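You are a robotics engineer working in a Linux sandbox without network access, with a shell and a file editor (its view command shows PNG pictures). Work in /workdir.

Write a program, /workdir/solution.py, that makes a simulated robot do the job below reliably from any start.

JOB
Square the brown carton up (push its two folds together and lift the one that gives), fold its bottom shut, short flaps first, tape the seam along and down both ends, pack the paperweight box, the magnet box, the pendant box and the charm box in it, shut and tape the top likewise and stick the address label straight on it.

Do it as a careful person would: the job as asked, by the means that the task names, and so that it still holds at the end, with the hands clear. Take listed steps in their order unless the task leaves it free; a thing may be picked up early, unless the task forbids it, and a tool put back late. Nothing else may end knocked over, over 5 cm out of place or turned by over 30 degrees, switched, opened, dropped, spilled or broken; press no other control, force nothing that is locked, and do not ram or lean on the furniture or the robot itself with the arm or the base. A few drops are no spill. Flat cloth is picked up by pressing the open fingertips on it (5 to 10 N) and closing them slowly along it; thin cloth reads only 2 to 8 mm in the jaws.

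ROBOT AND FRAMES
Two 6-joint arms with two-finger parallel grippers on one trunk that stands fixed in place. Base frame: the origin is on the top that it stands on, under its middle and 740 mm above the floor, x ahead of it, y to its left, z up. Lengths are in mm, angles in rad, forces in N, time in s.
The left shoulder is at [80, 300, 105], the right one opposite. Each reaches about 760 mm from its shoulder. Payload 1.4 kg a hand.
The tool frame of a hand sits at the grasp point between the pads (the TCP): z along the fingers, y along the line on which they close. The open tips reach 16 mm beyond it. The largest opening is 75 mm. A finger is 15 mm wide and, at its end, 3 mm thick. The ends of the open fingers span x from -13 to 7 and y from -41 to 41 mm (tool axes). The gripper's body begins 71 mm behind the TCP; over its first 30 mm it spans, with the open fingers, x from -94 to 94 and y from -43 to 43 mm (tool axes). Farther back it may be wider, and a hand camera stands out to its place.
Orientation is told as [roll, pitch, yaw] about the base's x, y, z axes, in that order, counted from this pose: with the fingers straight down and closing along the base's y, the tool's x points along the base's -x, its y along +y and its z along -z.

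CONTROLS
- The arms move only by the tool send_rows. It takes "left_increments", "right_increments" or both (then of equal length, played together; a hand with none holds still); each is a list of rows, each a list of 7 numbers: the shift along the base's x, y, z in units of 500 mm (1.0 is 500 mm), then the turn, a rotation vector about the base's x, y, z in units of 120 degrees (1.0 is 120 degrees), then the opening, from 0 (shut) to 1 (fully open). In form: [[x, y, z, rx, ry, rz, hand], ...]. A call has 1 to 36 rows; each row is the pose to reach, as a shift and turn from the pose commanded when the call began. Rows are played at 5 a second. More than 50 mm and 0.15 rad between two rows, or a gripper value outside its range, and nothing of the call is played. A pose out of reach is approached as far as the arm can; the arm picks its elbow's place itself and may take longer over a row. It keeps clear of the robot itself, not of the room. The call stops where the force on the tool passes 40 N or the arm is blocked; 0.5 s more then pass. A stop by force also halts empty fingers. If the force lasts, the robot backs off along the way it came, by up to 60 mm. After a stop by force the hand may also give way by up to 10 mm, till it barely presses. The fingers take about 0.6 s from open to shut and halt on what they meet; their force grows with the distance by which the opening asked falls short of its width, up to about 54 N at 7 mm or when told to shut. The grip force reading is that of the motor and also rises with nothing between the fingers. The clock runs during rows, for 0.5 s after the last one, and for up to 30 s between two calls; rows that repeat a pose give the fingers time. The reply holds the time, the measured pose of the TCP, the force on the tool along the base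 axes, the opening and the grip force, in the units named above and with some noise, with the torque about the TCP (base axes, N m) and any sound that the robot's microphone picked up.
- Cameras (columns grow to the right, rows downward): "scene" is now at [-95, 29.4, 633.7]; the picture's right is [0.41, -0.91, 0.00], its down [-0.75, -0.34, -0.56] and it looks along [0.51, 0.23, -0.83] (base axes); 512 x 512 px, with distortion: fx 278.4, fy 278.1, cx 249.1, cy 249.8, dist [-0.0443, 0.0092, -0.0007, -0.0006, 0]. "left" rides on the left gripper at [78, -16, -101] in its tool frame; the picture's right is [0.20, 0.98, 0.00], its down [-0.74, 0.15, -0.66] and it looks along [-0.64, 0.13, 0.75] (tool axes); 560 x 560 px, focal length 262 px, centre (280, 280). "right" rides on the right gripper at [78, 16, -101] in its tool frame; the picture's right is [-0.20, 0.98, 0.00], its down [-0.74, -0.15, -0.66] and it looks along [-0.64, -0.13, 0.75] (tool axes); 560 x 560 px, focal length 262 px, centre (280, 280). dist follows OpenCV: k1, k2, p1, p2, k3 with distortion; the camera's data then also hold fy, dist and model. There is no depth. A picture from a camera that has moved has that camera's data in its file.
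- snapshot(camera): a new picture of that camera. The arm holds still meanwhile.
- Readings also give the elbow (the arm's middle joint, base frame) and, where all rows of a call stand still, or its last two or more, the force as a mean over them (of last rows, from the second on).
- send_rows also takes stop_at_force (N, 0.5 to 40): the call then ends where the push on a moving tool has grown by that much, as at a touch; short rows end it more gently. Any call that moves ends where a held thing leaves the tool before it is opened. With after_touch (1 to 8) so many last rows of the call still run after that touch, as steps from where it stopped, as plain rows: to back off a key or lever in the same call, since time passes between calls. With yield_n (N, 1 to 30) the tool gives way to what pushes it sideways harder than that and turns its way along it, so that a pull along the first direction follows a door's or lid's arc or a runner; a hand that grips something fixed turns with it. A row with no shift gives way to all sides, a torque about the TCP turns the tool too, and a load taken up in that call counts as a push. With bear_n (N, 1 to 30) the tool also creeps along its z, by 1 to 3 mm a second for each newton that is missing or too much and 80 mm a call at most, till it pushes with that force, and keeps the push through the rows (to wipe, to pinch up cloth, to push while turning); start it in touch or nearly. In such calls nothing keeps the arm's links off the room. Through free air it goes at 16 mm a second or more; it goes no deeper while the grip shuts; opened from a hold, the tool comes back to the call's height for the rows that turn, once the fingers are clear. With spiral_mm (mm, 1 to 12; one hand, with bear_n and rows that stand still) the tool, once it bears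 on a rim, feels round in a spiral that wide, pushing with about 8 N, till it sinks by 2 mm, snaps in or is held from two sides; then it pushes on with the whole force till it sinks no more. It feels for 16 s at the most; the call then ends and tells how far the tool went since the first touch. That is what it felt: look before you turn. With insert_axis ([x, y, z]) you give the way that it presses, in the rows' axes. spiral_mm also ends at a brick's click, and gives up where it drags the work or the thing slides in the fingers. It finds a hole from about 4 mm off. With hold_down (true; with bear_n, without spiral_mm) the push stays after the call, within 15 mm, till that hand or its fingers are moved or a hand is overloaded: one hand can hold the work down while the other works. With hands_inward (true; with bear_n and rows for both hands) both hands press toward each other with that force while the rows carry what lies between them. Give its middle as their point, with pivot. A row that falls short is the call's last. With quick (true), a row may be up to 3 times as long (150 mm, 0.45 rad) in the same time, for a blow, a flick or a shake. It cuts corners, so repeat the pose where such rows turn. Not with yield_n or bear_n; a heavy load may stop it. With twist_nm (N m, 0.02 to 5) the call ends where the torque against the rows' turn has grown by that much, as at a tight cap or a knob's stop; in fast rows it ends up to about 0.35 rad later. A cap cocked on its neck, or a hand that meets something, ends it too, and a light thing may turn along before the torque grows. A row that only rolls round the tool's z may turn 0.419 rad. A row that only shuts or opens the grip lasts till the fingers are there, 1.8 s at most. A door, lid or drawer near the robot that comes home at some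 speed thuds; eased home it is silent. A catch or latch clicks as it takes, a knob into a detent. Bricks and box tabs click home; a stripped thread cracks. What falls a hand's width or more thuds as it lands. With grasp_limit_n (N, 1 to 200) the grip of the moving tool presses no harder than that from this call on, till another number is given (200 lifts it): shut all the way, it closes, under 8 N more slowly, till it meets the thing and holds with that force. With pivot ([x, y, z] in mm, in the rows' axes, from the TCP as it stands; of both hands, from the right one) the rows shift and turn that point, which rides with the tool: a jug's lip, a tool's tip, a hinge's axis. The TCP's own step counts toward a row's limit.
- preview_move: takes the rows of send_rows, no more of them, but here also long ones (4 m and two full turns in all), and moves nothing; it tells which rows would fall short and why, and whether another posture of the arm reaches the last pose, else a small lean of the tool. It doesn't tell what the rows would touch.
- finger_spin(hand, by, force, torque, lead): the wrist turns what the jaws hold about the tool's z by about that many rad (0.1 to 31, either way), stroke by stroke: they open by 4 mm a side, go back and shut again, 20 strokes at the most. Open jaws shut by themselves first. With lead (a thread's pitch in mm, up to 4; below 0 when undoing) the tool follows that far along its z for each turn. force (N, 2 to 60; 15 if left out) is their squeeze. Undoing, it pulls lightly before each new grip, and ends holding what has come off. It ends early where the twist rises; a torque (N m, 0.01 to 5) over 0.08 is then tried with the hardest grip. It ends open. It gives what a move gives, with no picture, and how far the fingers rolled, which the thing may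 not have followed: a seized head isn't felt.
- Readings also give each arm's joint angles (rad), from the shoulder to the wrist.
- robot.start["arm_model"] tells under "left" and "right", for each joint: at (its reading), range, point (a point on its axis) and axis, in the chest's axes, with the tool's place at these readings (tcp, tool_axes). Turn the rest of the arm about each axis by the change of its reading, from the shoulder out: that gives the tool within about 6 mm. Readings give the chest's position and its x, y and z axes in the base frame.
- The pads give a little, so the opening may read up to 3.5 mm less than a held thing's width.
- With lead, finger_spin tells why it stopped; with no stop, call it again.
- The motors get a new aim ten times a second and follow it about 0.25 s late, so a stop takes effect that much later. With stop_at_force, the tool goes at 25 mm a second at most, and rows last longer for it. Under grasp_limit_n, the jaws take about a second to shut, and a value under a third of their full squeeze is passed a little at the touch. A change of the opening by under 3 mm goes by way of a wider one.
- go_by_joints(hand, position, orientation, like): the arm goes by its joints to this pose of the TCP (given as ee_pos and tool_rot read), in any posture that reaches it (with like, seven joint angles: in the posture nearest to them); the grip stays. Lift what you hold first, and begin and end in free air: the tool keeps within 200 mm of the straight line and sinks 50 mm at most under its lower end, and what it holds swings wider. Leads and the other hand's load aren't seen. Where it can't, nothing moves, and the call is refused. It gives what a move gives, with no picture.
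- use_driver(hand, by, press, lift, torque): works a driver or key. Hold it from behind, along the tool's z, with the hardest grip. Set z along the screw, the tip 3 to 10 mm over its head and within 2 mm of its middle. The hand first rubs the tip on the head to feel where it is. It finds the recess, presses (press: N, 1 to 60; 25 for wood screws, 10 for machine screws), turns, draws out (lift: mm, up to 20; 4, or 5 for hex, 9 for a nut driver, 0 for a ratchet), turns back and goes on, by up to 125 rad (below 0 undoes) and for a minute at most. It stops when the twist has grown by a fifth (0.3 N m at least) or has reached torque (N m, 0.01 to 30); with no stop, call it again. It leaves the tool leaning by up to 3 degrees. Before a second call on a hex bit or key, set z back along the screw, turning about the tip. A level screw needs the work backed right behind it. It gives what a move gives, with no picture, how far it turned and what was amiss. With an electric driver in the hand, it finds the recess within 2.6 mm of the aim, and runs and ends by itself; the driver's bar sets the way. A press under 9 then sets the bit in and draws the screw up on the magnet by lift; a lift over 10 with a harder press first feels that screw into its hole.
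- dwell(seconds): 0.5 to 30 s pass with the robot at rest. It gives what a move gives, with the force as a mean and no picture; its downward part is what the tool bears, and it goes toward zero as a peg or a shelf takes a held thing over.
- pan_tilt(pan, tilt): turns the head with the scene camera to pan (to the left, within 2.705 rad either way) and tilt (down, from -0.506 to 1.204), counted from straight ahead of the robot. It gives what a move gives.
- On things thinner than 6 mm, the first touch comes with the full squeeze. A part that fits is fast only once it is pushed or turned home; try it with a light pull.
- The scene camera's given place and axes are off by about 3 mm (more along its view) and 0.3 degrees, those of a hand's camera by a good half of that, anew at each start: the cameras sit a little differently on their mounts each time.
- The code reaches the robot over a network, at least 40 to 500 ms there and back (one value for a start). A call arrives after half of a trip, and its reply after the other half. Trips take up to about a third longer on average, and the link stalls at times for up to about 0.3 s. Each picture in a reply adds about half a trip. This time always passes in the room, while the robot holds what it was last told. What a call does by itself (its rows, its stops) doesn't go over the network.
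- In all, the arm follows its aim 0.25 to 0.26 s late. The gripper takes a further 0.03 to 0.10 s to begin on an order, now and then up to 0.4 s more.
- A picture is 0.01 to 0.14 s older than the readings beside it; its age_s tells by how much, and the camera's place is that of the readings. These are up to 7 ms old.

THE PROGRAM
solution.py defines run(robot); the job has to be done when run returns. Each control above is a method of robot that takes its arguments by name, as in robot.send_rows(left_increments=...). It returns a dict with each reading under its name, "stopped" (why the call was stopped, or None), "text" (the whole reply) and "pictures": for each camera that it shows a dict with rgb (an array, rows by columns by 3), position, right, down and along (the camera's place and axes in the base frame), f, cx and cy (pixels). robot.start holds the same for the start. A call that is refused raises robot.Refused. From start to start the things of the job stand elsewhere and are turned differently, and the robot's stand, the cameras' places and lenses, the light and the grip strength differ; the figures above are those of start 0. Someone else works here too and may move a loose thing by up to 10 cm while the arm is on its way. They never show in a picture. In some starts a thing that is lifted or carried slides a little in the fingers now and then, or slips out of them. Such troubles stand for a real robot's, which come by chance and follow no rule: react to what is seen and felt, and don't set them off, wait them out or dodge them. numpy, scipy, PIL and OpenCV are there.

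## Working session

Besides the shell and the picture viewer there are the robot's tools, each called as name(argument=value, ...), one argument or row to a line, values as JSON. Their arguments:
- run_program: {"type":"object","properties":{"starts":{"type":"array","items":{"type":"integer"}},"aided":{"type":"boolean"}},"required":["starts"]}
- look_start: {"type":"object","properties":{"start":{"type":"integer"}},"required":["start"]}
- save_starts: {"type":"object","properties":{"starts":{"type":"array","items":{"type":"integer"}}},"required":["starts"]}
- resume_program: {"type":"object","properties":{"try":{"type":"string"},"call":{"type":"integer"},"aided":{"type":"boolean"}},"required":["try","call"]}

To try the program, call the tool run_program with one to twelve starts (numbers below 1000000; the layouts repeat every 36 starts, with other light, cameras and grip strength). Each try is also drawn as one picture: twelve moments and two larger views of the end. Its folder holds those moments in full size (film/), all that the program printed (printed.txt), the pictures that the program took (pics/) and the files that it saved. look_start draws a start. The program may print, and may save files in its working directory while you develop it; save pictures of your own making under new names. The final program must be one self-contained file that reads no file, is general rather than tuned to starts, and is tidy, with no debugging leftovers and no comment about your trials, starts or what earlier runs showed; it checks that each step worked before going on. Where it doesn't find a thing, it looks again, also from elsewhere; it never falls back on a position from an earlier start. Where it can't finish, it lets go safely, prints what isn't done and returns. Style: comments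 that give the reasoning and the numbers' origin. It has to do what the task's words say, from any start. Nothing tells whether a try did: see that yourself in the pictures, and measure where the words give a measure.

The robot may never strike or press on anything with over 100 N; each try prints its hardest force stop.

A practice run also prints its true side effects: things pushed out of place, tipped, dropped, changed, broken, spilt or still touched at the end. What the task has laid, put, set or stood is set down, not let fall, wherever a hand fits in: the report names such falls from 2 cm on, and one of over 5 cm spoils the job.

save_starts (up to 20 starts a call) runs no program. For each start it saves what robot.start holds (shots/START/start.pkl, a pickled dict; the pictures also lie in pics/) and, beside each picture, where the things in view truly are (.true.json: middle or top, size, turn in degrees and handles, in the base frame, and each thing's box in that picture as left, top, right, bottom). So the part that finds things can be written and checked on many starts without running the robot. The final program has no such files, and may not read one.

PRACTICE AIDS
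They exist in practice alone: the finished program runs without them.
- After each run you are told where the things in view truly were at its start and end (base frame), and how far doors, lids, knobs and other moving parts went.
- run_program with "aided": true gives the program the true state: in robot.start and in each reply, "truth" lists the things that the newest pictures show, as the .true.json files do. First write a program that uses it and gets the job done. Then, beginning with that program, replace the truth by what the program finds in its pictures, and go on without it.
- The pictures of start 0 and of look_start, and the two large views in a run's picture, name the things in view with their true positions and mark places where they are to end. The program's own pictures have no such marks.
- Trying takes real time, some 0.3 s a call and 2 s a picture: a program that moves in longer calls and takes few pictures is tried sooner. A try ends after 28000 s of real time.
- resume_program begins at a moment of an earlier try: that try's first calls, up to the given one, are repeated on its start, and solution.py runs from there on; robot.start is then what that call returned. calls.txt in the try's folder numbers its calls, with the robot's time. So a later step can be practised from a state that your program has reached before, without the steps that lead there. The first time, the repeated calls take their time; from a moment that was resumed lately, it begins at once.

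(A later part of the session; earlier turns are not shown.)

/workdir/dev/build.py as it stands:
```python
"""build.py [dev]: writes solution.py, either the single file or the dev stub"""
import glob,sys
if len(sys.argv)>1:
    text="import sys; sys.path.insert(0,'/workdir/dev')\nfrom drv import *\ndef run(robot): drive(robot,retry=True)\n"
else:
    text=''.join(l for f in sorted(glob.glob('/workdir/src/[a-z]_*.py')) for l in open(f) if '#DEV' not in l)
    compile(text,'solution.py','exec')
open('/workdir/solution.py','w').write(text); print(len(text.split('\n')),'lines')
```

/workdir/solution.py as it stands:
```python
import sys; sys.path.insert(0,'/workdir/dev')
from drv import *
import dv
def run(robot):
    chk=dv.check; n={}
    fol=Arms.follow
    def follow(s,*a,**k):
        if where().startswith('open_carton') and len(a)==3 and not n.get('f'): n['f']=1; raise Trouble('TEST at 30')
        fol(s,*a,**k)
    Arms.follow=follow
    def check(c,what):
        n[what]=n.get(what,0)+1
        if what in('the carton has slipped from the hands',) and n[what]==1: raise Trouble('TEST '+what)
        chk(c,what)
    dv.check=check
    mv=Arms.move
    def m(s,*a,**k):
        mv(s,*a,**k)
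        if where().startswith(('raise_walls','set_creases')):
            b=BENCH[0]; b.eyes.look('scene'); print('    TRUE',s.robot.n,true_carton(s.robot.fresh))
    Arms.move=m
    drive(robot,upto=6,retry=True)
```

```bash
cd /workdir && grep "raise_walls\|set_creases\|TRUE\|FAILED\|>>\|REVIEW\|  carton\|SEE\|STEP\|END\|Not done" runs/104_start110/log.txt | cut -c1-190 | head -60
```

```text
==== STEP 3 squaring the carton up
120 SEE lay_flat_carton:75 carton [286. 105.] [91.] ov 0.98 | true [285. 107.   7.] a=-89 ez=[-100.   -1.   -0.] th=2 
FAILED square_up:191 open_carton:152 Trouble: TEST at 30
REVIEW tube
   carton [280.  47.] [91.  5.] | [281. 135.  11.] a=-86 ez=[-100.   -7.    3.] th=2 
==== STEP 3 squaring the carton up
    TRUE 148 [276. 118.  14.] a=-88 ez=[-100.   -3.   -1.] th=8 
148 247s raise_walls:168 L [270 318 61] off[1 0 3] 1d F[1 2 2] g30
    TRUE 150 [276. 118.  14.] a=-88 ez=[-100.   -3.   -1.] th=8 
150 251s raise_walls:168 R [285 -81 59] off[4 -3 7] 1d F[1 -1 3] g0
    TRUE 152 [276. 118.  14.] a=-88 ez=[-100.   -3.   -1.] th=8 
152 253s raise_walls:169 L [274 305 41] off[0 2 2] 1d F[-1 -1 2] g30
    TRUE 154 [276. 118.  14.] a=-88 ez=[-100.   -3.   -1.] th=8 
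154 255s raise_walls:169 L [273 303 38] off[-0 3 1] 1d F[1 2 1] g30
    TRUE 156 [275. 118.  14.] a=-89 ez=[-100.   -2.   -1.] th=8 
156 258s raise_walls:170 L [280 283 15] off[1 2 3] 1d F[-0 0 0] g30 R [278 -66 -2] off[-3 -6 -4] 1d F[1 -10 11] g0
    TRUE 158 [279.  48.  75.] a=-86 ez=[-100.   -6.    2.] th=88 
158 264s raise_walls:172 L [279 142 139] off[-1 1 0] 1d F[-1 3 2] g30 R [279 -58 -0] off[-2 -2 -2] 0d F[-0 -3 -1] g0
    TRUE 160 [280.  34.  74.] a=-88 ez=[-100.   -4.    0.] th=102 lt=6
160 266s set_creases:180 L [280 117 134] off[-1 2 -0] 0d F[1 3 4] g30
  >> 161 stopped in row 6 (left hand): the held thing left the tool; the commanded pose is now the measured one
FAILED square_up:194 set_creases:182 move:304 play:345 check:27 Trouble: a move ended early (stopped in row 6 (left hand): the held thing left the tool; the commanded pose is now the measure
REVIEW tube
   carton [279. -24.] [93. 54.] | [278.  36.  60.] a=-87 ez=[-100.   -4.   -3.] th=50 
==== STEP 3 squaring the carton up
    TRUE 177 [277.  22.  57.] a=-87 ez=[-100.   -5.   -0.] th=50 
177 294s raise_walls:168 L [260 192 155] off[2 4 -1] 1d F[2 2 1] g29
    TRUE 179 [277.  22.  57.] a=-87 ez=[-100.   -4.   -0.] th=50 
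179 298s raise_walls:168 R [287 -151  55] off[1 -2 3] 1d F[1 -0 2] g0
    TRUE 181 [277.  22.  57.] a=-87 ez=[-100.   -4.   -0.] th=50 
181 300s raise_walls:169 L [264 174 140] off[0 1 4] 1d F[2 1 2] g29
    TRUE 183 [277.  22.  57.] a=-87 ez=[-100.   -4.   -0.] th=50 
183 301s raise_walls:169 L [263 173 135] off[-0 1 2] 1d F[2 1 2] g29
    TRUE 185 [279.  12.  53.] a=-88 ez=[-100.   -4.   -0.] th=45 
185 304s raise_walls:170 L [271 153 111] off[2 0 3] 1d F[-2 3 2] g29 R [291 -139  6] off[6 -8 4] 2d F[0 -8 9] g0
    TRUE 187 [280. -20.  74.] a=-86 ez=[-100.   -8.    0.] th=93 
187 309s raise_walls:172 L [271 70 137] off[-4 -1 -1] 1d F[-2 2 0] g30 R [291 -123  10] off[6 4 8] 2d F[-1 -2 2] g0
    TRUE 189 [280. -32.  72.] a=-86 ez=[-100.   -8.    0.] th=105 lt=8
189 311s set_creases:180 L [272 48 132] off[-4 4 -2] 1d F[-1 5 4] g30
    TRUE 191 [279. -33.  71.] a=-86 ez=[-100.   -7.    0.] th=105 
191 314s set_creases:182 R [289 -258 110] off[-3 -1 -2] 1d F[-2 3 -2] g0
    TRUE 193 [286. -89.  53.] a=-86 ez=[-100.   -7.   -0.] th=135 
193 318s set_creases:183 L [280 -35 98] off[-0 -4 6] 2d F[-2 5 3] g30
    TRUE 195 [280. -28.  74.] a=-86 ez=[-100.   -7.   -0.] th=84 
195 322s set_creases:184 L [260 110 200] off[2 -1 -5] 1d F[-1 -1 -2] g30
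196 SEE square_up:195 carton [282. -37.] [93. 84.] ov 0.96 | true [280. -28.  74.] a=-86 ez=[-100.   -7.   -0.] th=84 
==== STEP 4 standing it bottom up
FAILED stand_on_top_flaps:288 tumble:270 Trouble: TEST the carton has slipped from the hands
REVIEW upturned
   carton [302. -30.] [86. -4.  0. -1.  2.] | [288. -30. 124.] a=-89 ez=[-54.  -3. -84.] th=92 
==== STEP 4 standing it bottom up
==== STEP 5 folding the short bottom flaps
238 SEE fold_short_flaps:381 carton [301. -24.] [84. -1. -0. 85. -3.] ov 0.99 | true [302. -23. 122.] a=-96 ez=[  -0.   -0. -100.] th=87 lb=103 rb=104
END [302. -23. 122.] a=-96 ez=[  -0.   -0. -100.] th=87 lb=103 rb=104
```

```bash
cd /workdir && python dev/build.py dev && python -c "
print([s%36 for s in (618,657,695,732,769,806,843,881,918,956,993,1030)])" && cat dev/sm.sh
```

```text
4 lines
[6, 9, 11, 12, 13, 14, 15, 17, 18, 20, 21, 22]
#!/bin/bash
# sm.sh RUN : one summary per start
for d in $(ls -d /workdir/runs/$(printf %03d $1)_start* | sort -t t -k3 -n); do echo "## $(basename $d) $(grep CHECKPOINT $d/log.txt | awk '{printf "%s:%s ",$4,$(NF-4)}')"; grep -E "FAILED|^END|>>" $d/log.txt | grep -v -E "heard: (rip|snap)" | cut -c1-${W:-220}; done
```

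run_program(
  starts=[618,657,695,732,769,806,843,881,918,956,993,1030],
  aided=true,
)

```text
start 618: the program ran to its end; ended at 944 s after 651 calls; force stops 0; side effects: none; picture: runs/105_start618/film.png
truly, at the start (base frame, mm): paperweight box middle [196.0, -59.0, 28.0], turned -20.0 degrees; brown carton inside top [268.0, 227.0, 74.0], turned 97.0 degrees; magnet box middle [288.0, -99.0, 28.0], turned -28.0 degrees; pendant box middle [236.0, 33.0, 28.0], turned -25.0 degrees; charm box middle [328.0, -7.0, 28.0], turned -17.0 degrees; address label middle [247.0, 696.0, 75.0], turned 72.0 degrees; brown carton front bottom flap middle [309.0, 232.0, 2.0], turned to 0.0 degrees (shut 90.0, open 0.0); brown carton back bottom flap middle [293.0, 371.0, 11.0], turned to 0.0 degrees (shut 90.0, open 0.0); brown carton left bottom flap middle [309.0, 201.0, 8.0], turned to 0.0 degrees (shut 90.0, open 0.0); brown carton left wall middle [227.0, 192.0, 8.0], turned to 2.0 degrees (shut 90.0, open 0.0); brown carton back wall middle [207.0, 361.0, 11.0], turned to 178.0 degrees (shut 90.0, open 0.0); brown carton front top flap middle [138.0, 212.0, 2.0], turned to 0.0 degrees (shut 90.0, open 0.0); brown carton left top flap middle [145.0, 182.0, 8.0], turned to 0.0 degrees (shut 90.0, open 0.0); brown carton back top flap middle [122.0, 351.0, 11.0], turned to 0.0 degrees (shut 90.0, open 0.0); goods board middle [262.0, -33.0, 4.0], turned -23.0 degrees; red tape gun middle [174.0, 530.0, 29.0], turned -173.0 degrees
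truly, at the end (base frame, mm): brown carton middle [309.0, 169.0, 52.0], turned -170.0 degrees; address label middle [286.0, 238.0, 105.0], turned -80.0 degrees; brown carton back top flap middle [283.0, 274.0, 103.0], turned to 90.0 degrees (shut 90.0, open 0.0); brown carton back wall middle [277.0, 309.0, 52.0], turned to 92.8 degrees (shut 90.0, open 0.0); brown carton left top flap middle [358.0, 250.0, 99.0], turned to 90.0 degrees (shut 90.0, open 0.0); brown carton right top flap middle [228.0, 229.0, 99.0], turned to 90.9 degrees (shut 90.0, open 0.0); brown carton front top flap middle [303.0, 205.0, 103.0], turned to 90.3 degrees (shut 90.0, open 0.0); brown carton left wall middle [393.0, 258.0, 52.0], turned to 87.2 degrees (shut 90.0, open 0.0); red tape gun middle [175.0, 532.0, 29.0], turned -172.0 degrees; brown carton right wall middle [193.0, 221.0, 52.0], turned to 87.2 degrees (shut 90.0, open 0.0); label feeder middle [222.0, 704.0, 38.0], turned 73.0 degrees
truly, parts that move: brown carton front bottom flap turns from 90 (shut) to 0 (open) degrees: 0 at the start, -0.1 to 90.4 on the way, 90.1 at the end; brown carton back bottom flap turns from 90 (shut) to 0 (open) degrees: 0 at the start, -0.1 to 90.3 on the way, 90 at the end; brown carton left bottom flap turns from 90 (shut) to 0 (open) degrees: 0 at the start, 0 to 172 on the way, 89.7 at the end; brown carton left wall turns from 90 (shut) to 0 (open) degrees: 2 at the start, 2 to 135 on the way, 87.2 at the end; brown carton back wall turns from 90 (shut) to 0 (open) degrees: 178 at the start, 45 to 178 on the way, 92.8 at the end; brown carton front top flap turns from 90 (shut) to 0 (open) degrees: 0 at the start, -0.3 to 90.4 on the way, 90.3 at the end; brown carton left top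 flap turns from 90 (shut) to 0 (open) degrees: 0 at the start, -1.5 to 131 on the way, 90 at the end; brown carton back top flap turns from 90 (shut) to 0 (open) degrees: 0 at the start, -0.6 to 90.3 on the way, 90 at the end

start 657: the program ran to its end; ended at 904 s after 547 calls; force stops 0; side effects: none; picture: runs/105_start657/film.png
truly, at the start (base frame, mm): paperweight box middle [267.0, -77.0, 28.0], turned 99.0 degrees; brown carton inside top [279.0, 205.0, 74.0], turned 91.0 degrees; magnet box middle [257.0, 22.0, 28.0], turned 91.0 degrees; pendant box middle [167.0, -87.0, 28.0], turned 94.0 degrees; charm box middle [158.0, 12.0, 28.0], turned 102.0 degrees; address label middle [266.0, 705.0, 75.0], turned 108.0 degrees; brown carton back bottom flap middle [319.0, 346.0, 11.0], turned to 0.0 degrees (shut 90.0, open 0.0); brown carton front bottom flap middle [320.0, 206.0, 2.0], turned to 0.0 degrees (shut 90.0, open 0.0); brown carton left bottom flap middle [317.0, 175.0, 8.0], turned to 0.0 degrees (shut 90.0, open 0.0); brown carton back wall middle [232.0, 344.0, 11.0], turned to 178.0 degrees (shut 90.0, open 0.0); brown carton left wall middle [234.0, 174.0, 8.0], turned to 2.0 degrees (shut 90.0, open 0.0); brown carton back top flap middle [146.0, 343.0, 11.0], turned to 0.0 degrees (shut 90.0, open 0.0); brown carton front top flap middle [148.0, 204.0, 2.0], turned to 0.0 degrees (shut 90.0, open 0.0); brown carton left top flap middle [152.0, 173.0, 8.0], turned to 0.0 degrees (shut 90.0, open 0.0); red tape gun middle [180.0, 514.0, 29.0], turned -178.0 degrees; goods board middle [212.0, -32.0, 4.0], turned 96.0 degrees
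truly, at the end (base frame, mm): brown carton middle [310.0, 134.0, 52.0], turned -170.0 degrees; address label middle [289.0, 205.0, 105.0], turned -79.0 degrees; brown carton back top flap middle [286.0, 239.0, 103.0], turned to 90.1 degrees (shut 90.0, open 0.0); brown carton back wall middle [280.0, 275.0, 52.0], turned to 92.8 degrees (shut 90.0, open 0.0); brown carton right top flap middle [229.0, 195.0, 98.0], turned to 91.2 degrees (shut 90.0, open 0.0); brown carton front top flap middle [304.0, 169.0, 103.0], turned to 90.3 degrees (shut 90.0, open 0.0); red tape gun middle [177.0, 519.0, 29.0], turned -177.0 degrees; brown carton right wall middle [194.0, 187.0, 52.0], turned to 87.2 degrees (shut 90.0, open 0.0); label feeder middle [241.0, 697.0, 38.0], turned 108.0 degrees
truly, parts that move: brown carton back bottom flap turns from 90 (shut) to 0 (open) degrees: 0 at the start, -0.6 to 90.4 on the way, 90 at the end; brown carton front bottom flap turns from 90 (shut) to 0 (open) degrees: 0 at the start, 0 to 90.4 on the way, 90 at the end; brown carton left bottom flap turns from 90 (shut) to 0 (open) degrees: 0 at the start, 0 to 172 on the way, 89.7 at the end; brown carton back wall turns from 90 (shut) to 0 (open) degrees: 178 at the start, 45 to 178 on the way, 92.8 at the end; brown carton left wall turns from 90 (shut) to 0 (open) degrees: 2 at the start, 2 to 135 on the way, 87.2 at the end; brown carton back top flap turns from 90 (shut) to 0 (open) degrees: 0 at the start, -1.1 to 90.3 on the way, 90.1 at the end; brown carton front top flap turns from 90 (shut) to 0 (open) degrees: 0 at the start, -0.5 to 90.4 on the way, 90.3 at the end; brown carton left top flap turns from 90 (shut) to 0 (open) degrees: 0 at the start, -3.3 to 130 on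 the way, 90 at the end

start 695: the program ran to its end; ended at 361 s after 241 calls; force stops 0; side effects: order goods was pushed out of place; picture: runs/105_start695/film.png
truly, at the start (base frame, mm): paperweight box middle [230.0, -116.0, 28.0], turned 82.0 degrees; brown carton inside top [244.0, 206.0, 74.0], turned 77.0 degrees; magnet box middle [249.0, -18.0, 28.0], turned 74.0 degrees; pendant box middle [131.0, -97.0, 28.0], turned 77.0 degrees; charm box middle [150.0, 1.0, 28.0], turned 85.0 degrees; address label middle [237.0, 704.0, 75.0], turned 82.0 degrees; brown carton back bottom flap middle [317.0, 333.0, 11.0], turned to 0.0 degrees (shut 90.0, open 0.0); brown carton front bottom flap middle [285.0, 197.0, 2.0], turned to 0.0 degrees (shut 90.0, open 0.0); brown carton back wall middle [233.0, 353.0, 11.0], turned to 178.0 degrees (shut 90.0, open 0.0); brown carton left bottom flap middle [274.0, 168.0, 8.0], turned to 0.0 degrees (shut 90.0, open 0.0); brown carton left wall middle [194.0, 187.0, 8.0], turned to 2.0 degrees (shut 90.0, open 0.0); brown carton back top flap middle [149.0, 372.0, 11.0], turned to 0.0 degrees (shut 90.0, open 0.0); brown carton front top flap middle [117.0, 236.0, 2.0], turned to 0.0 degrees (shut 90.0, open 0.0); brown carton left top flap middle [114.0, 206.0, 8.0], turned to 0.0 degrees (shut 90.0, open 0.0); goods board middle [190.0, -58.0, 4.0], turned 79.0 degrees; red tape gun middle [130.0, 521.0, 29.0], turned -178.0 degrees
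truly, at the end (base frame, mm): brown carton middle [307.0, -114.0, 122.0], turned 12.0 degrees; paperweight box middle [313.0, -350.0, 28.0], turned 82.0 degrees; brown carton inside top [292.0, -44.0, 166.0], turned 12.0 degrees; magnet box middle [332.0, -252.0, 28.0], turned 74.0 degrees; pendant box middle [215.0, -330.0, 28.0], turned 77.0 degrees; charm box middle [234.0, -232.0, 28.0], turned 85.0 degrees; address label middle [237.0, 704.0, 75.0], turned 82.0 degrees; goods board middle [273.0, -291.0, 4.0], turned 79.0 degrees; brown carton front bottom flap middle [307.0, -113.0, 208.0], turned to 1.5 degrees (shut 90.0, open 0.0); red tape gun middle [130.0, 521.0, 29.0], turned -178.0 degrees; brown carton front top flap middle [307.0, -113.0, 35.0], turned to 1.3 degrees (shut 90.0, open 0.0); brown carton left bottom flap middle [216.0, -61.0, 197.0], turned to 35.9 degrees (shut 90.0, open 0.0); label feeder middle [212.0, 707.0, 38.0], turned 82.0 degrees; brown carton left wall middle [195.0, -65.0, 122.0], turned to 87.4 degrees (shut 90.0, open 0.0); brown carton back bottom flap middle [283.0, 27.0, 208.0], turned to 1.1 degrees (shut 90.0, open 0.0); brown carton right bottom flap middle [361.0, -27.0, 180.0], turned to 70.1 degrees (shut 90.0, open 0.0)
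truly, parts that move: brown carton back bottom flap turns from 90 (shut) to 0 (open) degrees: 0 at the start, 0 to 4.4 on the way, 1.1 at the end; brown carton front bottom flap turns from 90 (shut) to 0 (open) degrees: 0 at the start, -1.4 to 2.4 on the way, 1.5 at the end; brown carton back wall turns from 90 (shut) to 0 (open) degrees: 178 at the start, 45 to 178 on the way, 92.6 at the end; brown carton left bottom flap turns from 90 (shut) to 0 (open) degrees: 0 at the start, 0 to 74.9 on the way, 35.9 at the end; brown carton left wall turns from 90 (shut) to 0 (open) degrees: 2 at the start, 2 to 135 on the way, 87.4 at the end; brown carton back top flap turns from 90 (shut) to 0 (open) degrees: 0 at the start, -4.4 to 1.5 on the way, -0.6 at the end; brown carton front top flap turns from 90 (shut) to 0 (open) degrees: 0 at the start, -1.9 to 8 on the way, 1.3 at the end; brown carton left top flap turns from 90 (shut) to 0 (open) degrees: 0 at the start, -0.6 to 5.8 on the way, 1.3 at the end

start 732: the program ran to its end; ended at 1063 s after 549 calls; force stops 0; side effects: none; picture: runs/105_start732/film.png
truly, at the start (base frame, mm): paperweight box middle [293.0, -97.0, 28.0], turned 82.0 degrees; brown carton inside top [272.0, 210.0, 74.0], turned 90.0 degrees; magnet box middle [312.0, 2.0, 28.0], turned 74.0 degrees; pendant box middle [194.0, -78.0, 28.0], turned 77.0 degrees; charm box middle [213.0, 21.0, 28.0], turned 85.0 degrees; address label middle [258.0, 675.0, 75.0], turned 90.0 degrees; brown carton back bottom flap middle [313.0, 350.0, 11.0], turned to 0.0 degrees (shut 90.0, open 0.0); brown carton front bottom flap middle [313.0, 210.0, 2.0], turned to 0.0 degrees (shut 90.0, open 0.0); brown carton left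 bottom flap middle [309.0, 180.0, 8.0], turned to 0.0 degrees (shut 90.0, open 0.0); brown carton back wall middle [227.0, 350.0, 11.0], turned to 178.0 degrees (shut 90.0, open 0.0); brown carton left wall middle [227.0, 180.0, 8.0], turned to 2.0 degrees (shut 90.0, open 0.0); brown carton back top flap middle [141.0, 350.0, 11.0], turned to 0.0 degrees (shut 90.0, open 0.0); brown carton front top flap middle [141.0, 210.0, 2.0], turned to 0.0 degrees (shut 90.0, open 0.0); brown carton left top flap middle [145.0, 180.0, 8.0], turned to 0.0 degrees (shut 90.0, open 0.0); goods board middle [253.0, -38.0, 4.0], turned 79.0 degrees; red tape gun middle [192.0, 535.0, 29.0], turned 180.0 degrees
truly, at the end (base frame, mm): brown carton middle [316.0, 144.0, 52.0], turned -168.0 degrees; address label middle [292.0, 213.0, 105.0], turned -80.0 degrees; brown carton back top flap middle [288.0, 249.0, 103.0], turned to 90.1 degrees (shut 90.0, open 0.0); brown carton back wall middle [280.0, 284.0, 52.0], turned to 92.8 degrees (shut 90.0, open 0.0); brown carton left top flap middle [363.0, 226.0, 99.0], turned to 90.0 degrees (shut 90.0, open 0.0); brown carton right top flap middle [233.0, 202.0, 98.0], turned to 92.6 degrees (shut 90.0, open 0.0); brown carton front top flap middle [309.0, 179.0, 103.0], turned to 90.3 degrees (shut 90.0, open 0.0); brown carton left wall middle [398.0, 235.0, 52.0], turned to 87.2 degrees (shut 90.0, open 0.0); red tape gun middle [186.0, 544.0, 29.0], turned -180.0 degrees; brown carton right wall middle [199.0, 193.0, 52.0], turned to 87.2 degrees (shut 90.0, open 0.0); label feeder middle [232.0, 675.0, 38.0], turned 90.0 degrees
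truly, parts that move: brown carton back bottom flap turns from 90 (shut) to 0 (open) degrees: 0 at the start, -0.1 to 90.4 on the way, 90 at the end; brown carton front bottom flap turns from 90 (shut) to 0 (open) degrees: 0 at the start, -0.2 to 90.5 on the way, 90 at the end; brown carton left bottom flap turns from 90 (shut) to 0 (open) degrees: 0 at the start, 0 to 172 on the way, 89.7 at the end; brown carton back wall turns from 90 (shut) to 0 (open) degrees: 178 at the start, 45 to 178 on the way, 92.8 at the end; brown carton left wall turns from 90 (shut) to 0 (open) degrees: 2 at the start, 2 to 135 on the way, 87.2 at the end; brown carton back top flap turns from 90 (shut) to 0 (open) degrees: 0 at the start, -0.6 to 90.4 on the way, 90.1 at the end; brown carton front top flap turns from 90 (shut) to 0 (open) degrees: 0 at the start, -0.2 to 90.4 on the way, 90.3 at the end; brown carton left top flap turns from 90 (shut) to 0 (open) degrees: 0 at the start, -1.6 to 131.7 on the way, 90 at the end

start 769: the program ran to its end; ended at 830 s after 552 calls; force stops 0; side effects: none; picture: runs/105_start769/film.png
truly, at the start (base frame, mm): brown carton middle [247.0, -187.0, 2.0], turned 98.0 degrees; paperweight box middle [182.0, -502.0, 28.0], turned -129.0 degrees; brown carton inside top [292.0, -181.0, 74.0], turned 98.0 degrees; magnet box middle [115.0, -576.0, 28.0], turned -137.0 degrees; pendant box middle [257.0, -568.0, 28.0], turned -134.0 degrees; charm box middle [190.0, -643.0, 28.0], turned -126.0 degrees; address label middle [277.0, 312.0, 75.0], turned 121.0 degrees; brown carton left bottom flap middle [333.0, -205.0, 8.0], turned to 0.0 degrees (shut 90.0, open 0.0); label feeder middle [254.0, 299.0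, 38.0], turned 121.0 degrees; brown carton front bottom flap middle [333.0, -175.0, 2.0], turned to 0.0 degrees (shut 90.0, open 0.0); brown carton left wall middle [252.0, -217.0, 8.0], turned to 2.0 degrees (shut 90.0, open 0.0); brown carton left top flap middle [170.0, -229.0, 8.0], turned to 0.0 degrees (shut 90.0, open 0.0); brown carton front top flap middle [162.0, -199.0, 2.0], turned to 0.0 degrees (shut 90.0, open 0.0); red tape gun middle [208.0, 115.0, 29.0], turned -175.0 degrees; brown carton back bottom flap middle [313.0, -37.0, 11.0], turned to 0.0 degrees (shut 90.0, open 0.0); brown carton back wall middle [228.0, -49.0, 11.0], turned to 178.0 degrees (shut 90.0, open 0.0)
truly, at the end (base frame, mm): address label middle [301.0, -23.0, 105.0], turned 105.0 degrees; label feeder middle [254.0, 299.0, 38.0], turned 121.0 degrees; goods board middle [186.0, -572.0, 4.0], turned -132.0 degrees; brown carton front top flap middle [307.0, -65.0, 103.0], turned to 90.3 degrees (shut 90.0, open 0.0); red tape gun middle [204.0, 114.0, 29.0], turned -178.0 degrees; brown carton right top flap middle [231.0, -43.0, 99.0], turned to 90.6 degrees (shut 90.0, open 0.0); brown carton back wall middle [278.0, 39.0, 52.0], turned to 92.8 degrees (shut 90.0, open 0.0); brown carton right wall middle [197.0, -52.0, 52.0], turned to 87.2 degrees (shut 90.0, open 0.0); brown carton back top flap middle [285.0, 4.0, 103.0], turned to 90.1 degrees (shut 90.0, open 0.0)
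truly, parts that move: brown carton left bottom flap turns from 90 (shut) to 0 (open) degrees: 0 at the start, 0 to 172 on the way, 89.8 at the end; brown carton front bottom flap turns from 90 (shut) to 0 (open) degrees: 0 at the start, -0.3 to 90.4 on the way, 90.1 at the end; brown carton left wall turns from 90 (shut) to 0 (open) degrees: 2 at the start, 2 to 135 on the way, 87.2 at the end; brown carton left top flap turns from 90 (shut) to 0 (open) degrees: 0 at the start, -1.5 to 126.3 on the way, 90 at the end; brown carton front top flap turns from 90 (shut) to 0 (open) degrees: 0 at the start, 0 to 90.4 on the way, 90.3 at the end; brown carton back bottom flap turns from 90 (shut) to 0 (open) degrees: 0 at the start, -0.7 to 90.3 on the way, 90 at the end; brown carton back wall turns from 90 (shut) to 0 (open) degrees: 178 at the start, 45 to 178 on the way, 92.8 at the end; brown carton back top flap turns from 90 (shut) to 0 (open) degrees: 0 at the start, -0.5 to 90.3 on the way, 90.1 at the end

start 806: the program ran to its end; ended at 1040 s after 614 calls; force stops 0; side effects: none; picture: runs/105_start806/film.png
truly, at the start (base frame, mm): paperweight box middle [225.0, 14.0, 28.0], turned -176.0 degrees; brown carton inside top [272.0, 210.0, 74.0], turned 90.0 degrees; magnet box middle [125.0, 12.0, 28.0], turned 176.0 degrees; pendant box middle [227.0, -86.0, 28.0], turned 179.0 degrees; charm box middle [127.0, -88.0, 28.0], turned -173.0 degrees; address label middle [258.0, 675.0, 75.0], turned 90.0 degrees; brown carton back bottom flap middle [313.0, 350.0, 11.0], turned to 0.0 degrees (shut 90.0, open 0.0); brown carton front bottom flap middle [313.0, 210.0, 2.0], turned to 0.0 degrees (shut 90.0, open 0.0);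 brown carton left bottom flap middle [309.0, 180.0, 8.0], turned to 0.0 degrees (shut 90.0, open 0.0); brown carton back wall middle [227.0, 350.0, 11.0], turned to 178.0 degrees (shut 90.0, open 0.0); brown carton left wall middle [227.0, 180.0, 8.0], turned to 2.0 degrees (shut 90.0, open 0.0); brown carton back top flap middle [141.0, 350.0, 11.0], turned to 0.0 degrees (shut 90.0, open 0.0); brown carton front top flap middle [141.0, 210.0, 2.0], turned to 0.0 degrees (shut 90.0, open 0.0); brown carton left top flap middle [145.0, 180.0, 8.0], turned to 0.0 degrees (shut 90.0, open 0.0); red tape gun middle [192.0, 535.0, 29.0], turned 180.0 degrees; goods board middle [176.0, -37.0, 4.0], turned -179.0 degrees
truly, at the end (base frame, mm): brown carton middle [315.0, 128.0, 52.0], turned -169.0 degrees; address label middle [289.0, 198.0, 105.0], turned -77.0 degrees; brown carton back top flap middle [288.0, 233.0, 103.0], turned to 90.0 degrees (shut 90.0, open 0.0); brown carton back wall middle [282.0, 268.0, 52.0], turned to 92.8 degrees (shut 90.0, open 0.0); brown carton right top flap middle [233.0, 187.0, 98.0], turned to 91.5 degrees (shut 90.0, open 0.0); brown carton front top flap middle [309.0, 163.0, 103.0], turned to 90.3 degrees (shut 90.0, open 0.0); red tape gun middle [188.0, 555.0, 29.0], turned -179.0 degrees; brown carton right wall middle [198.0, 179.0, 52.0], turned to 87.2 degrees (shut 90.0, open 0.0); label feeder middle [232.0, 675.0, 38.0], turned 90.0 degrees
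truly, parts that move: brown carton back bottom flap turns from 90 (shut) to 0 (open) degrees: 0 at the start, 0 to 90.4 on the way, 90 at the end; brown carton front bottom flap turns from 90 (shut) to 0 (open) degrees: 0 at the start, -0.1 to 90.4 on the way, 90 at the end; brown carton left bottom flap turns from 90 (shut) to 0 (open) degrees: 0 at the start, 0 to 172 on the way, 89.7 at the end; brown carton back wall turns from 90 (shut) to 0 (open) degrees: 178 at the start, 45 to 178 on the way, 92.8 at the end; brown carton left wall turns from 90 (shut) to 0 (open) degrees: 2 at the start, 2 to 135 on the way, 87.2 at the end; brown carton back top flap turns from 90 (shut) to 0 (open) degrees: 0 at the start, -1 to 90.3 on the way, 90 at the end; brown carton front top flap turns from 90 (shut) to 0 (open) degrees: 0 at the start, -2.2 to 90.4 on the way, 90.3 at the end; brown carton left top flap turns from 90 (shut) to 0 (open) degrees: 0 at the start, -1.5 to 128.1 on the way, 90 at the end

start 843: the program ran to its end; ended at 1098 s after 593 calls; force stops 0; side effects: none; picture: runs/105_start843/film.png
truly, at the start (base frame, mm): paperweight box middle [280.0, -15.0, 28.0], turned -163.0 degrees; brown carton inside top [279.0, 216.0, 74.0], turned 98.0 degrees; magnet box middle [183.0, -40.0, 28.0], turned -171.0 degrees; pendant box middle [304.0, -112.0, 28.0], turned -168.0 degrees; charm box middle [207.0, -137.0, 28.0], turned -160.0 degrees; address label middle [256.0, 685.0, 75.0], turned 99.0 degrees; brown carton front bottom flap middle [320.0, 221.0, 2.0], turned to 0.0 degrees (shut 90.0, open 0.0); brown carton back bottom flap middle [301.0, 360.0, 11.0], turned to 0.0 degrees (shut 90.0, open 0.0);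 brown carton left bottom flap middle [321.0, 191.0, 8.0], turned to 0.0 degrees (shut 90.0, open 0.0); brown carton back wall middle [216.0, 348.0, 11.0], turned to 178.0 degrees (shut 90.0, open 0.0); brown carton left wall middle [239.0, 180.0, 8.0], turned to 2.0 degrees (shut 90.0, open 0.0); brown carton front top flap middle [149.0, 198.0, 2.0], turned to 0.0 degrees (shut 90.0, open 0.0); brown carton back top flap middle [130.0, 336.0, 11.0], turned to 0.0 degrees (shut 90.0, open 0.0); brown carton left top flap middle [157.0, 168.0, 8.0], turned to 0.0 degrees (shut 90.0, open 0.0); goods board middle [243.0, -76.0, 4.0], turned -166.0 degrees; red tape gun middle [175.0, 518.0, 29.0], turned 175.0 degrees
truly, at the end (base frame, mm): brown carton middle [308.0, 90.0, 52.0], turned -170.0 degrees; address label middle [284.0, 160.0, 105.0], turned -82.0 degrees; brown carton back top flap middle [283.0, 195.0, 103.0], turned to 90.2 degrees (shut 90.0, open 0.0); brown carton back wall middle [277.0, 231.0, 52.0], turned to 92.8 degrees (shut 90.0, open 0.0); red tape gun middle [178.0, 520.0, 29.0], turned 175.0 degrees; brown carton right top flap middle [227.0, 150.0, 98.0], turned to 92.4 degrees (shut 90.0, open 0.0); brown carton front top flap middle [302.0, 125.0, 103.0], turned to 90.3 degrees (shut 90.0, open 0.0); label feeder middle [230.0, 681.0, 38.0], turned 99.0 degrees; brown carton right wall middle [192.0, 143.0, 52.0], turned to 87.2 degrees (shut 90.0, open 0.0); goods board middle [251.0, -82.0, 4.0], turned -166.0 degrees
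truly, parts that move: brown carton front bottom flap turns from 90 (shut) to 0 (open) degrees: 0 at the start, -0.4 to 90.4 on the way, 90.1 at the end; brown carton back bottom flap turns from 90 (shut) to 0 (open) degrees: 0 at the start, -0.9 to 90.4 on the way, 90 at the end; brown carton left bottom flap turns from 90 (shut) to 0 (open) degrees: 0 at the start, 0 to 172 on the way, 89.7 at the end; brown carton back wall turns from 90 (shut) to 0 (open) degrees: 178 at the start, 45 to 178 on the way, 92.8 at the end; brown carton left wall turns from 90 (shut) to 0 (open) degrees: 2 at the start, 2 to 135 on the way, 87.2 at the end; brown carton front top flap turns from 90 (shut) to 0 (open) degrees: 0 at the start, -0.4 to 90.4 on the way, 90.3 at the end; brown carton back top flap turns from 90 (shut) to 0 (open) degrees: 0 at the start, -1.2 to 90.3 on the way, 90.2 at the end; brown carton left top flap turns from 90 (shut) to 0 (open) degrees: 0 at the start, -1.5 to 132.5 on the way, 90 at the end

start 881: the program ran to its end; ended at 1034 s after 549 calls; force stops 0; side effects: none; picture: runs/105_start881/film.png
truly, at the start (base frame, mm): paperweight box middle [262.0, 19.0, 28.0], turned -175.0 degrees; brown carton inside top [384.0, 217.0, 74.0], turned 100.0 degrees; magnet box middle [162.0, 16.0, 28.0], turned 177.0 degrees; pendant box middle [265.0, -81.0, 28.0], turned 180.0 degrees; charm box middle [165.0, -84.0, 28.0], turned -172.0 degrees; address label middle [298.0, 688.0, 75.0], turned 72.0 degrees; brown carton back bottom flap middle [401.0, 362.0, 11.0], turned to 0.0 degrees (shut 90.0, open 0.0); brown carton front bottom flap middle [425.0, 224.0, 2.0], turned to 0.0 degrees (shut 90.0, open 0.0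); brown carton back wall middle [316.0, 347.0, 11.0], turned to 178.0 degrees (shut 90.0, open 0.0); brown carton left bottom flap middle [427.0, 194.0, 8.0], turned to 0.0 degrees (shut 90.0, open 0.0); brown carton left wall middle [346.0, 180.0, 8.0], turned to 2.0 degrees (shut 90.0, open 0.0); brown carton back top flap middle [231.0, 332.0, 11.0], turned to 0.0 degrees (shut 90.0, open 0.0); brown carton front top flap middle [255.0, 194.0, 2.0], turned to 0.0 degrees (shut 90.0, open 0.0); brown carton left top flap middle [265.0, 165.0, 8.0], turned to 0.0 degrees (shut 90.0, open 0.0); red tape gun middle [299.0, 517.0, 29.0], turned -176.0 degrees; goods board middle [214.0, -33.0, 4.0], turned -178.0 degrees
truly, at the end (base frame, mm): brown carton middle [309.0, 132.0, 52.0], turned -171.0 degrees; address label middle [286.0, 204.0, 105.0], turned -80.0 degrees; brown carton back top flap middle [286.0, 237.0, 103.0], turned to 90.0 degrees (shut 90.0, open 0.0); brown carton back wall middle [280.0, 273.0, 52.0], turned to 92.6 degrees (shut 90.0, open 0.0); red tape gun middle [296.0, 521.0, 29.0], turned -176.0 degrees; brown carton right top flap middle [229.0, 193.0, 98.0], turned to 92.0 degrees (shut 90.0, open 0.0); brown carton front top flap middle [304.0, 167.0, 103.0], turned to 90.3 degrees (shut 90.0, open 0.0); brown carton right wall middle [194.0, 186.0, 52.0], turned to 87.4 degrees (shut 90.0, open 0.0); label feeder middle [273.0, 696.0, 38.0], turned 72.0 degrees
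truly, parts that move: brown carton back bottom flap turns from 90 (shut) to 0 (open) degrees: 0 at the start, -0.4 to 90.4 on the way, 90 at the end; brown carton front bottom flap turns from 90 (shut) to 0 (open) degrees: 0 at the start, -0.1 to 90.4 on the way, 90.1 at the end; brown carton back wall turns from 90 (shut) to 0 (open) degrees: 178 at the start, 45 to 178 on the way, 92.6 at the end; brown carton left bottom flap turns from 90 (shut) to 0 (open) degrees: 0 at the start, 0 to 172 on the way, 89.7 at the end; brown carton left wall turns from 90 (shut) to 0 (open) degrees: 2 at the start, 2 to 135 on the way, 87.4 at the end; brown carton back top flap turns from 90 (shut) to 0 (open) degrees: 0 at the start, -0.6 to 90.3 on the way, 90 at the end; brown carton front top flap turns from 90 (shut) to 0 (open) degrees: 0 at the start, -0.2 to 90.4 on the way, 90.3 at the end; brown carton left top flap turns from 90 (shut) to 0 (open) degrees: 0 at the start, -1.5 to 128.9 on the way, 90 at the end

start 918: the program ran to its end; ended at 810 s after 570 calls; force stops 0; side effects: order charm on the floor; order goods was pushed out of place; order charm was dropped, not set down; charm box was let fall 79 cm into its place; picture: runs/105_start918/film.png
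truly, at the start (base frame, mm): brown carton middle [248.0, 215.0, 2.0], turned 71.0 degrees; paperweight box middle [179.0, -66.0, 28.0], turned -65.0 degrees; brown carton inside top [290.0, 201.0, 74.0], turned 71.0 degrees; magnet box middle [216.0, -159.0, 28.0], turned -73.0 degrees; pendant box middle [272.0, -29.0, 28.0], turned -70.0 degrees; charm box middle [309.0, -122.0, 28.0], turned -62.0 degrees; address label middle [251.0, 690.0, 75.0], turned 100.0 degrees; brown carton back bottom flap middle [375.0, 320.0, 11.0], turned to 0.0 degrees (shut 90.0, open 0.0); brown carton back wall middle [293.0, 347.0, 11.0], turned to 178.0 degrees (shut 90.0, open 0.0); brown carton front bottom flap middle [330.0, 187.0, 2.0], turned to 0.0 degrees (shut 90.0, open 0.0); brown carton left bottom flap middle [316.0, 160.0, 8.0], turned to 0.0 degrees (shut 90.0, open 0.0); brown carton left wall middle [238.0, 186.0, 8.0], turned to 2.0 degrees (shut 90.0, open 0.0); brown carton back top flap middle [211.0, 375.0, 11.0], turned to 0.0 degrees (shut 90.0, open 0.0); brown carton front top flap middle [166.0, 242.0, 2.0], turned to 0.0 degrees (shut 90.0, open 0.0); brown carton left top flap middle [160.0, 213.0, 8.0], turned to 0.0 degrees (shut 90.0, open 0.0); goods board middle [244.0, -94.0, 4.0], turned -68.0 degrees
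truly, at the end (base frame, mm): brown carton middle [351.0, -20.0, 52.0], turned -108.0 degrees; pendant box middle [333.0, 30.0, 27.0], turned 72.0 degrees; address label middle [251.0, 690.0, 75.0], turned 100.0 degrees; goods board middle [314.0, -297.0, 4.0], turned -68.0 degrees; red tape gun middle [164.0, 512.0, 29.0], turned -178.0 degrees; brown carton left top flap middle [314.0, 97.0, 135.0], turned to -1.4 degrees (shut 90.0, open 0.0); brown carton right top flap middle [250.0, -97.0, 135.0], turned to -0.0 degrees (shut 90.0, open 0.0); label feeder middle [225.0, 685.0, 38.0], turned 100.0 degrees; brown carton left wall middle [314.0, 96.0, 52.0], turned to 87.6 degrees (shut 90.0, open 0.0); brown carton front top flap middle [350.0, -20.0, 139.0], turned to 1.4 degrees (shut 90.0, open 0.0); brown carton back top flap middle [214.0, 19.0, 139.0], turned to 1.1 degrees (shut 90.0, open 0.0); brown carton left bottom flap middle [304.0, 62.0, 6.0], turned to 89.9 degrees (shut 90.0, open 0.0); brown carton right bottom flap middle [260.0, -63.0, 6.0], turned to 90.0 degrees (shut 90.0, open 0.0)
truly, parts that move: brown carton back bottom flap turns from 90 (shut) to 0 (open) degrees: 0 at the start, -1.5 to 90.6 on the way, 90 at the end; brown carton back wall turns from 90 (shut) to 0 (open) degrees: 178 at the start, 45 to 178 on the way, 92.4 at the end; brown carton front bottom flap turns from 90 (shut) to 0 (open) degrees: 0 at the start, -1.5 to 90.6 on the way, 90.3 at the end; brown carton left bottom flap turns from 90 (shut) to 0 (open) degrees: 0 at the start, 0 to 172 on the way, 89.9 at the end; brown carton left wall turns from 90 (shut) to 0 (open) degrees: 2 at the start, 2 to 135 on the way, 87.6 at the end; brown carton back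 top flap turns from 90 (shut) to 0 (open) degrees: 0 at the start, -0.6 to 3.5 on the way, 1.1 at the end; brown carton front top flap turns from 90 (shut) to 0 (open) degrees: 0 at the start, -0.6 to 3.3 on the way, 1.4 at the end; brown carton left top flap turns from 90 (shut) to 0 (open) degrees: 0 at the start, -1.5 to 5.2 on the way, -1.4 at the end

start 956: the program ran to its end; ended at 847 s after 548 calls; force stops 0; side effects: none; picture: runs/105_start956/film.png
truly, at the start (base frame, mm): paperweight box middle [252.0, -106.0, 28.0], turned 108.0 degrees; brown carton inside top [270.0, 225.0, 74.0], turned 106.0 degrees; magnet box middle [226.0, -10.0, 28.0], turned 100.0 degrees; pendant box middle [156.0, -133.0, 28.0], turned 103.0 degrees; charm box middle [129.0, -36.0, 28.0], turned 111.0 degrees; address label middle [221.0, 691.0, 75.0], turned 85.0 degrees; brown carton front bottom flap middle [310.0, 237.0, 2.0], turned to 0.0 degrees (shut 90.0, open 0.0); brown carton left bottom flap middle [315.0, 207.0, 8.0], turned to 0.0 degrees (shut 90.0, open 0.0); brown carton back bottom flap middle [271.0, 371.0, 11.0], turned to 0.0 degrees (shut 90.0, open 0.0); brown carton left wall middle [236.0, 183.0, 8.0], turned to 2.0 degrees (shut 90.0, open 0.0); brown carton back wall middle [188.0, 347.0, 11.0], turned to 178.0 degrees (shut 90.0, open 0.0); brown carton left top flap middle [157.0, 160.0, 8.0], turned to 0.0 degrees (shut 90.0, open 0.0); brown carton front top flap middle [145.0, 188.0, 2.0], turned to 0.0 degrees (shut 90.0, open 0.0); brown carton back top flap middle [105.0, 322.0, 11.0], turned to 0.0 degrees (shut 90.0, open 0.0); red tape gun middle [224.0, 533.0, 29.0], turned -175.0 degrees; goods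 board middle [191.0, -71.0, 4.0], turned 105.0 degrees
truly, at the end (base frame, mm): brown carton middle [312.0, 109.0, 52.0], turned -171.0 degrees; address label middle [291.0, 182.0, 105.0], turned -83.0 degrees; brown carton back top flap middle [288.0, 215.0, 103.0], turned to 90.1 degrees (shut 90.0, open 0.0); brown carton back wall middle [283.0, 250.0, 52.0], turned to 92.7 degrees (shut 90.0, open 0.0); red tape gun middle [223.0, 538.0, 29.0], turned -174.0 degrees; brown carton right top flap middle [232.0, 170.0, 99.0], turned to 90.8 degrees (shut 90.0, open 0.0); brown carton front top flap middle [306.0, 144.0, 103.0], turned to 90.3 degrees (shut 90.0, open 0.0); brown carton right wall middle [197.0, 163.0, 52.0], turned to 87.3 degrees (shut 90.0, open 0.0); label feeder middle [195.0, 693.0, 38.0], turned 85.0 degrees; goods board middle [193.0, -72.0, 4.0], turned 106.0 degrees
truly, parts that move: brown carton front bottom flap turns from 90 (shut) to 0 (open) degrees: 0 at the start, -0.1 to 90.4 on the way, 90 at the end; brown carton left bottom flap turns from 90 (shut) to 0 (open) degrees: 0 at the start, 0 to 172 on the way, 89.7 at the end; brown carton back bottom flap turns from 90 (shut) to 0 (open) degrees: 0 at the start, -1 to 90.4 on the way, 90 at the end; brown carton left wall turns from 90 (shut) to 0 (open) degrees: 2 at the start, 2 to 135 on the way, 87.3 at the end; brown carton back wall turns from 90 (shut) to 0 (open) degrees: 178 at the start, 45 to 178 on the way, 92.7 at the end; brown carton left top flap turns from 90 (shut) to 0 (open) degrees: 0 at the start, -1.5 to 126.8 on the way, 90 at the end; brown carton front top flap turns from 90 (shut) to 0 (open) degrees: 0 at the start, -0.5 to 90.4 on the way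, 90.3 at the end; brown carton back top flap turns from 90 (shut) to 0 (open) degrees: 0 at the start, -0.9 to 90.3 on the way, 90.1 at the end

start 993: the program ran to its end; ended at 899 s after 546 calls; force stops 0; side effects: none; picture: runs/105_start993/film.png
truly, at the start (base frame, mm): paperweight box middle [322.0, 20.0, 28.0], turned -104.0 degrees; brown carton inside top [317.0, 215.0, 74.0], turned 101.0 degrees; magnet box middle [292.0, -75.0, 28.0], turned -112.0 degrees; pendant box middle [417.0, -10.0, 28.0], turned -109.0 degrees; charm box middle [387.0, -105.0, 28.0], turned -101.0 degrees; address label middle [346.0, 689.0, 75.0], turned 82.0 degrees; brown carton back bottom flap middle [332.0, 360.0, 11.0], turned to 0.0 degrees (shut 90.0, open 0.0); brown carton front bottom flap middle [358.0, 222.0, 2.0], turned to 0.0 degrees (shut 90.0, open 0.0); brown carton left bottom flap middle [359.0, 192.0, 8.0], turned to 0.0 degrees (shut 90.0, open 0.0); brown carton back wall middle [247.0, 344.0, 11.0], turned to 178.0 degrees (shut 90.0, open 0.0); brown carton left wall middle [278.0, 177.0, 8.0], turned to 2.0 degrees (shut 90.0, open 0.0); brown carton back top flap middle [162.0, 328.0, 11.0], turned to 0.0 degrees (shut 90.0, open 0.0); brown carton front top flap middle [188.0, 191.0, 2.0], turned to 0.0 degrees (shut 90.0, open 0.0); brown carton left top flap middle [197.0, 162.0, 8.0], turned to 0.0 degrees (shut 90.0, open 0.0); red tape gun middle [302.0, 518.0, 29.0], turned -177.0 degrees; goods board middle [354.0, -43.0, 4.0], turned -107.0 degrees
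truly, at the end (base frame, mm): brown carton middle [311.0, 133.0, 52.0], turned -170.0 degrees; address label middle [289.0, 202.0, 105.0], turned -82.0 degrees; brown carton back top flap middle [287.0, 238.0, 103.0], turned to 90.1 degrees (shut 90.0, open 0.0); brown carton back wall middle [281.0, 273.0, 52.0], turned to 92.8 degrees (shut 90.0, open 0.0); red tape gun middle [303.0, 521.0, 29.0], turned -178.0 degrees; brown carton right top flap middle [230.0, 193.0, 98.0], turned to 91.7 degrees (shut 90.0, open 0.0); brown carton front top flap middle [305.0, 168.0, 103.0], turned to 90.3 degrees (shut 90.0, open 0.0); brown carton right wall middle [195.0, 186.0, 52.0], turned to 87.2 degrees (shut 90.0, open 0.0); label feeder middle [320.0, 693.0, 38.0], turned 82.0 degrees; goods board middle [354.0, -44.0, 4.0], turned -107.0 degrees
truly, parts that move: brown carton back bottom flap turns from 90 (shut) to 0 (open) degrees: 0 at the start, -1.3 to 90.5 on the way, 90 at the end; brown carton front bottom flap turns from 90 (shut) to 0 (open) degrees: 0 at the start, 0 to 90.5 on the way, 90.1 at the end; brown carton left bottom flap turns from 90 (shut) to 0 (open) degrees: 0 at the start, 0 to 172 on the way, 89.7 at the end; brown carton back wall turns from 90 (shut) to 0 (open) degrees: 178 at the start, 45 to 178 on the way, 92.8 at the end; brown carton left wall turns from 90 (shut) to 0 (open) degrees: 2 at the start, 2 to 135 on the way, 87.2 at the end; brown carton back top flap turns from 90 (shut) to 0 (open) degrees: 0 at the start, -0.8 to 90.3 on the way, 90.1 at the end; brown carton front top flap turns from 90 (shut) to 0 (open) degrees: 0 at the start, -0.2 to 90.4 on the way, 90.3 at the end; brown carton left top flap turns from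 90 (shut) to 0 (open) degrees: 0 at the start, -1.5 to 129.8 on the way, 90 at the end

start 1030: the program ran to its end; ended at 933 s after 550 calls; force stops 0; side effects: none; picture: runs/105_start1030/film.png
truly, at the start (base frame, mm): paperweight box middle [173.0, -712.0, 28.0], turned -33.0 degrees; brown carton inside top [282.0, -338.0, 74.0], turned 82.0 degrees; magnet box middle [253.0, -771.0, 28.0], turned -41.0 degrees; pendant box middle [232.0, -631.0, 28.0], turned -38.0 degrees; charm box middle [313.0, -691.0, 28.0], turned -30.0 degrees; address label middle [324.0, 129.0, 75.0], turned 85.0 degrees; brown carton front bottom flap middle [323.0, -343.0, 2.0], turned to 0.0 degrees (shut 90.0, open 0.0); brown carton back bottom flap middle [341.0, -204.0, 11.0], turned to 0.0 degrees (shut 90.0, open 0.0); brown carton left bottom flap middle [315.0, -372.0, 8.0], turned to 0.0 degrees (shut 90.0, open 0.0); brown carton back wall middle [256.0, -193.0, 11.0], turned to 178.0 degrees (shut 90.0, open 0.0); label feeder middle [299.0, 131.0, 38.0], turned 85.0 degrees; brown carton left wall middle [234.0, -362.0, 8.0], turned to 2.0 degrees (shut 90.0, open 0.0); brown carton front top flap middle [152.0, -320.0, 2.0], turned to 0.0 degrees (shut 90.0, open 0.0); brown carton left top flap middle [152.0, -351.0, 8.0], turned to 0.0 degrees (shut 90.0, open 0.0); brown carton back top flap middle [170.0, -182.0, 11.0], turned to 0.0 degrees (shut 90.0, open 0.0); red tape gun middle [225.0, -15.0, 29.0], turned 180.0 degrees
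truly, at the end (base frame, mm): address label middle [303.0, -187.0, 105.0], turned 103.0 degrees; brown carton front top flap middle [311.0, -223.0, 103.0], turned to 90.3 degrees (shut 90.0, open 0.0); brown carton right top flap middle [236.0, -200.0, 98.0], turned to 91.3 degrees (shut 90.0, open 0.0); brown carton back top flap middle [291.0, -153.0, 103.0], turned to 90.1 degrees (shut 90.0, open 0.0); brown carton right wall middle [201.0, -208.0, 52.0], turned to 87.2 degrees (shut 90.0, open 0.0); label feeder middle [299.0, 131.0, 38.0], turned 85.0 degrees; brown carton back wall middle [284.0, -118.0, 52.0], turned to 92.8 degrees (shut 90.0, open 0.0); goods board middle [243.0, -701.0, 4.0], turned -36.0 degrees
truly, parts that move: brown carton front bottom flap turns from 90 (shut) to 0 (open) degrees: 0 at the start, -0.4 to 90.4 on the way, 90.1 at the end; brown carton back bottom flap turns from 90 (shut) to 0 (open) degrees: 0 at the start, -1.3 to 90.4 on the way, 90 at the end; brown carton left bottom flap turns from 90 (shut) to 0 (open) degrees: 0 at the start, 0 to 172 on the way, 89.7 at the end; brown carton back wall turns from 90 (shut) to 0 (open) degrees: 178 at the start, 45 to 178 on the way, 92.8 at the end; brown carton left wall turns from 90 (shut) to 0 (open) degrees: 2 at the start, 2 to 135 on the way, 87.2 at the end; brown carton front top flap turns from 90 (shut) to 0 (open) degrees: 0 at the start, -0.1 to 90.4 on the way, 90.3 at the end; brown carton left top flap turns from 90 (shut) to 0 (open) degrees: 0 at the start, -1.5 to 130.8 on the way, 90 at the end; brown carton back top flap turns from 90 (shut) to 0 (open) degrees: 0 at the start, -0.7 to 90.3 on the way, 90.1 at the end
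```

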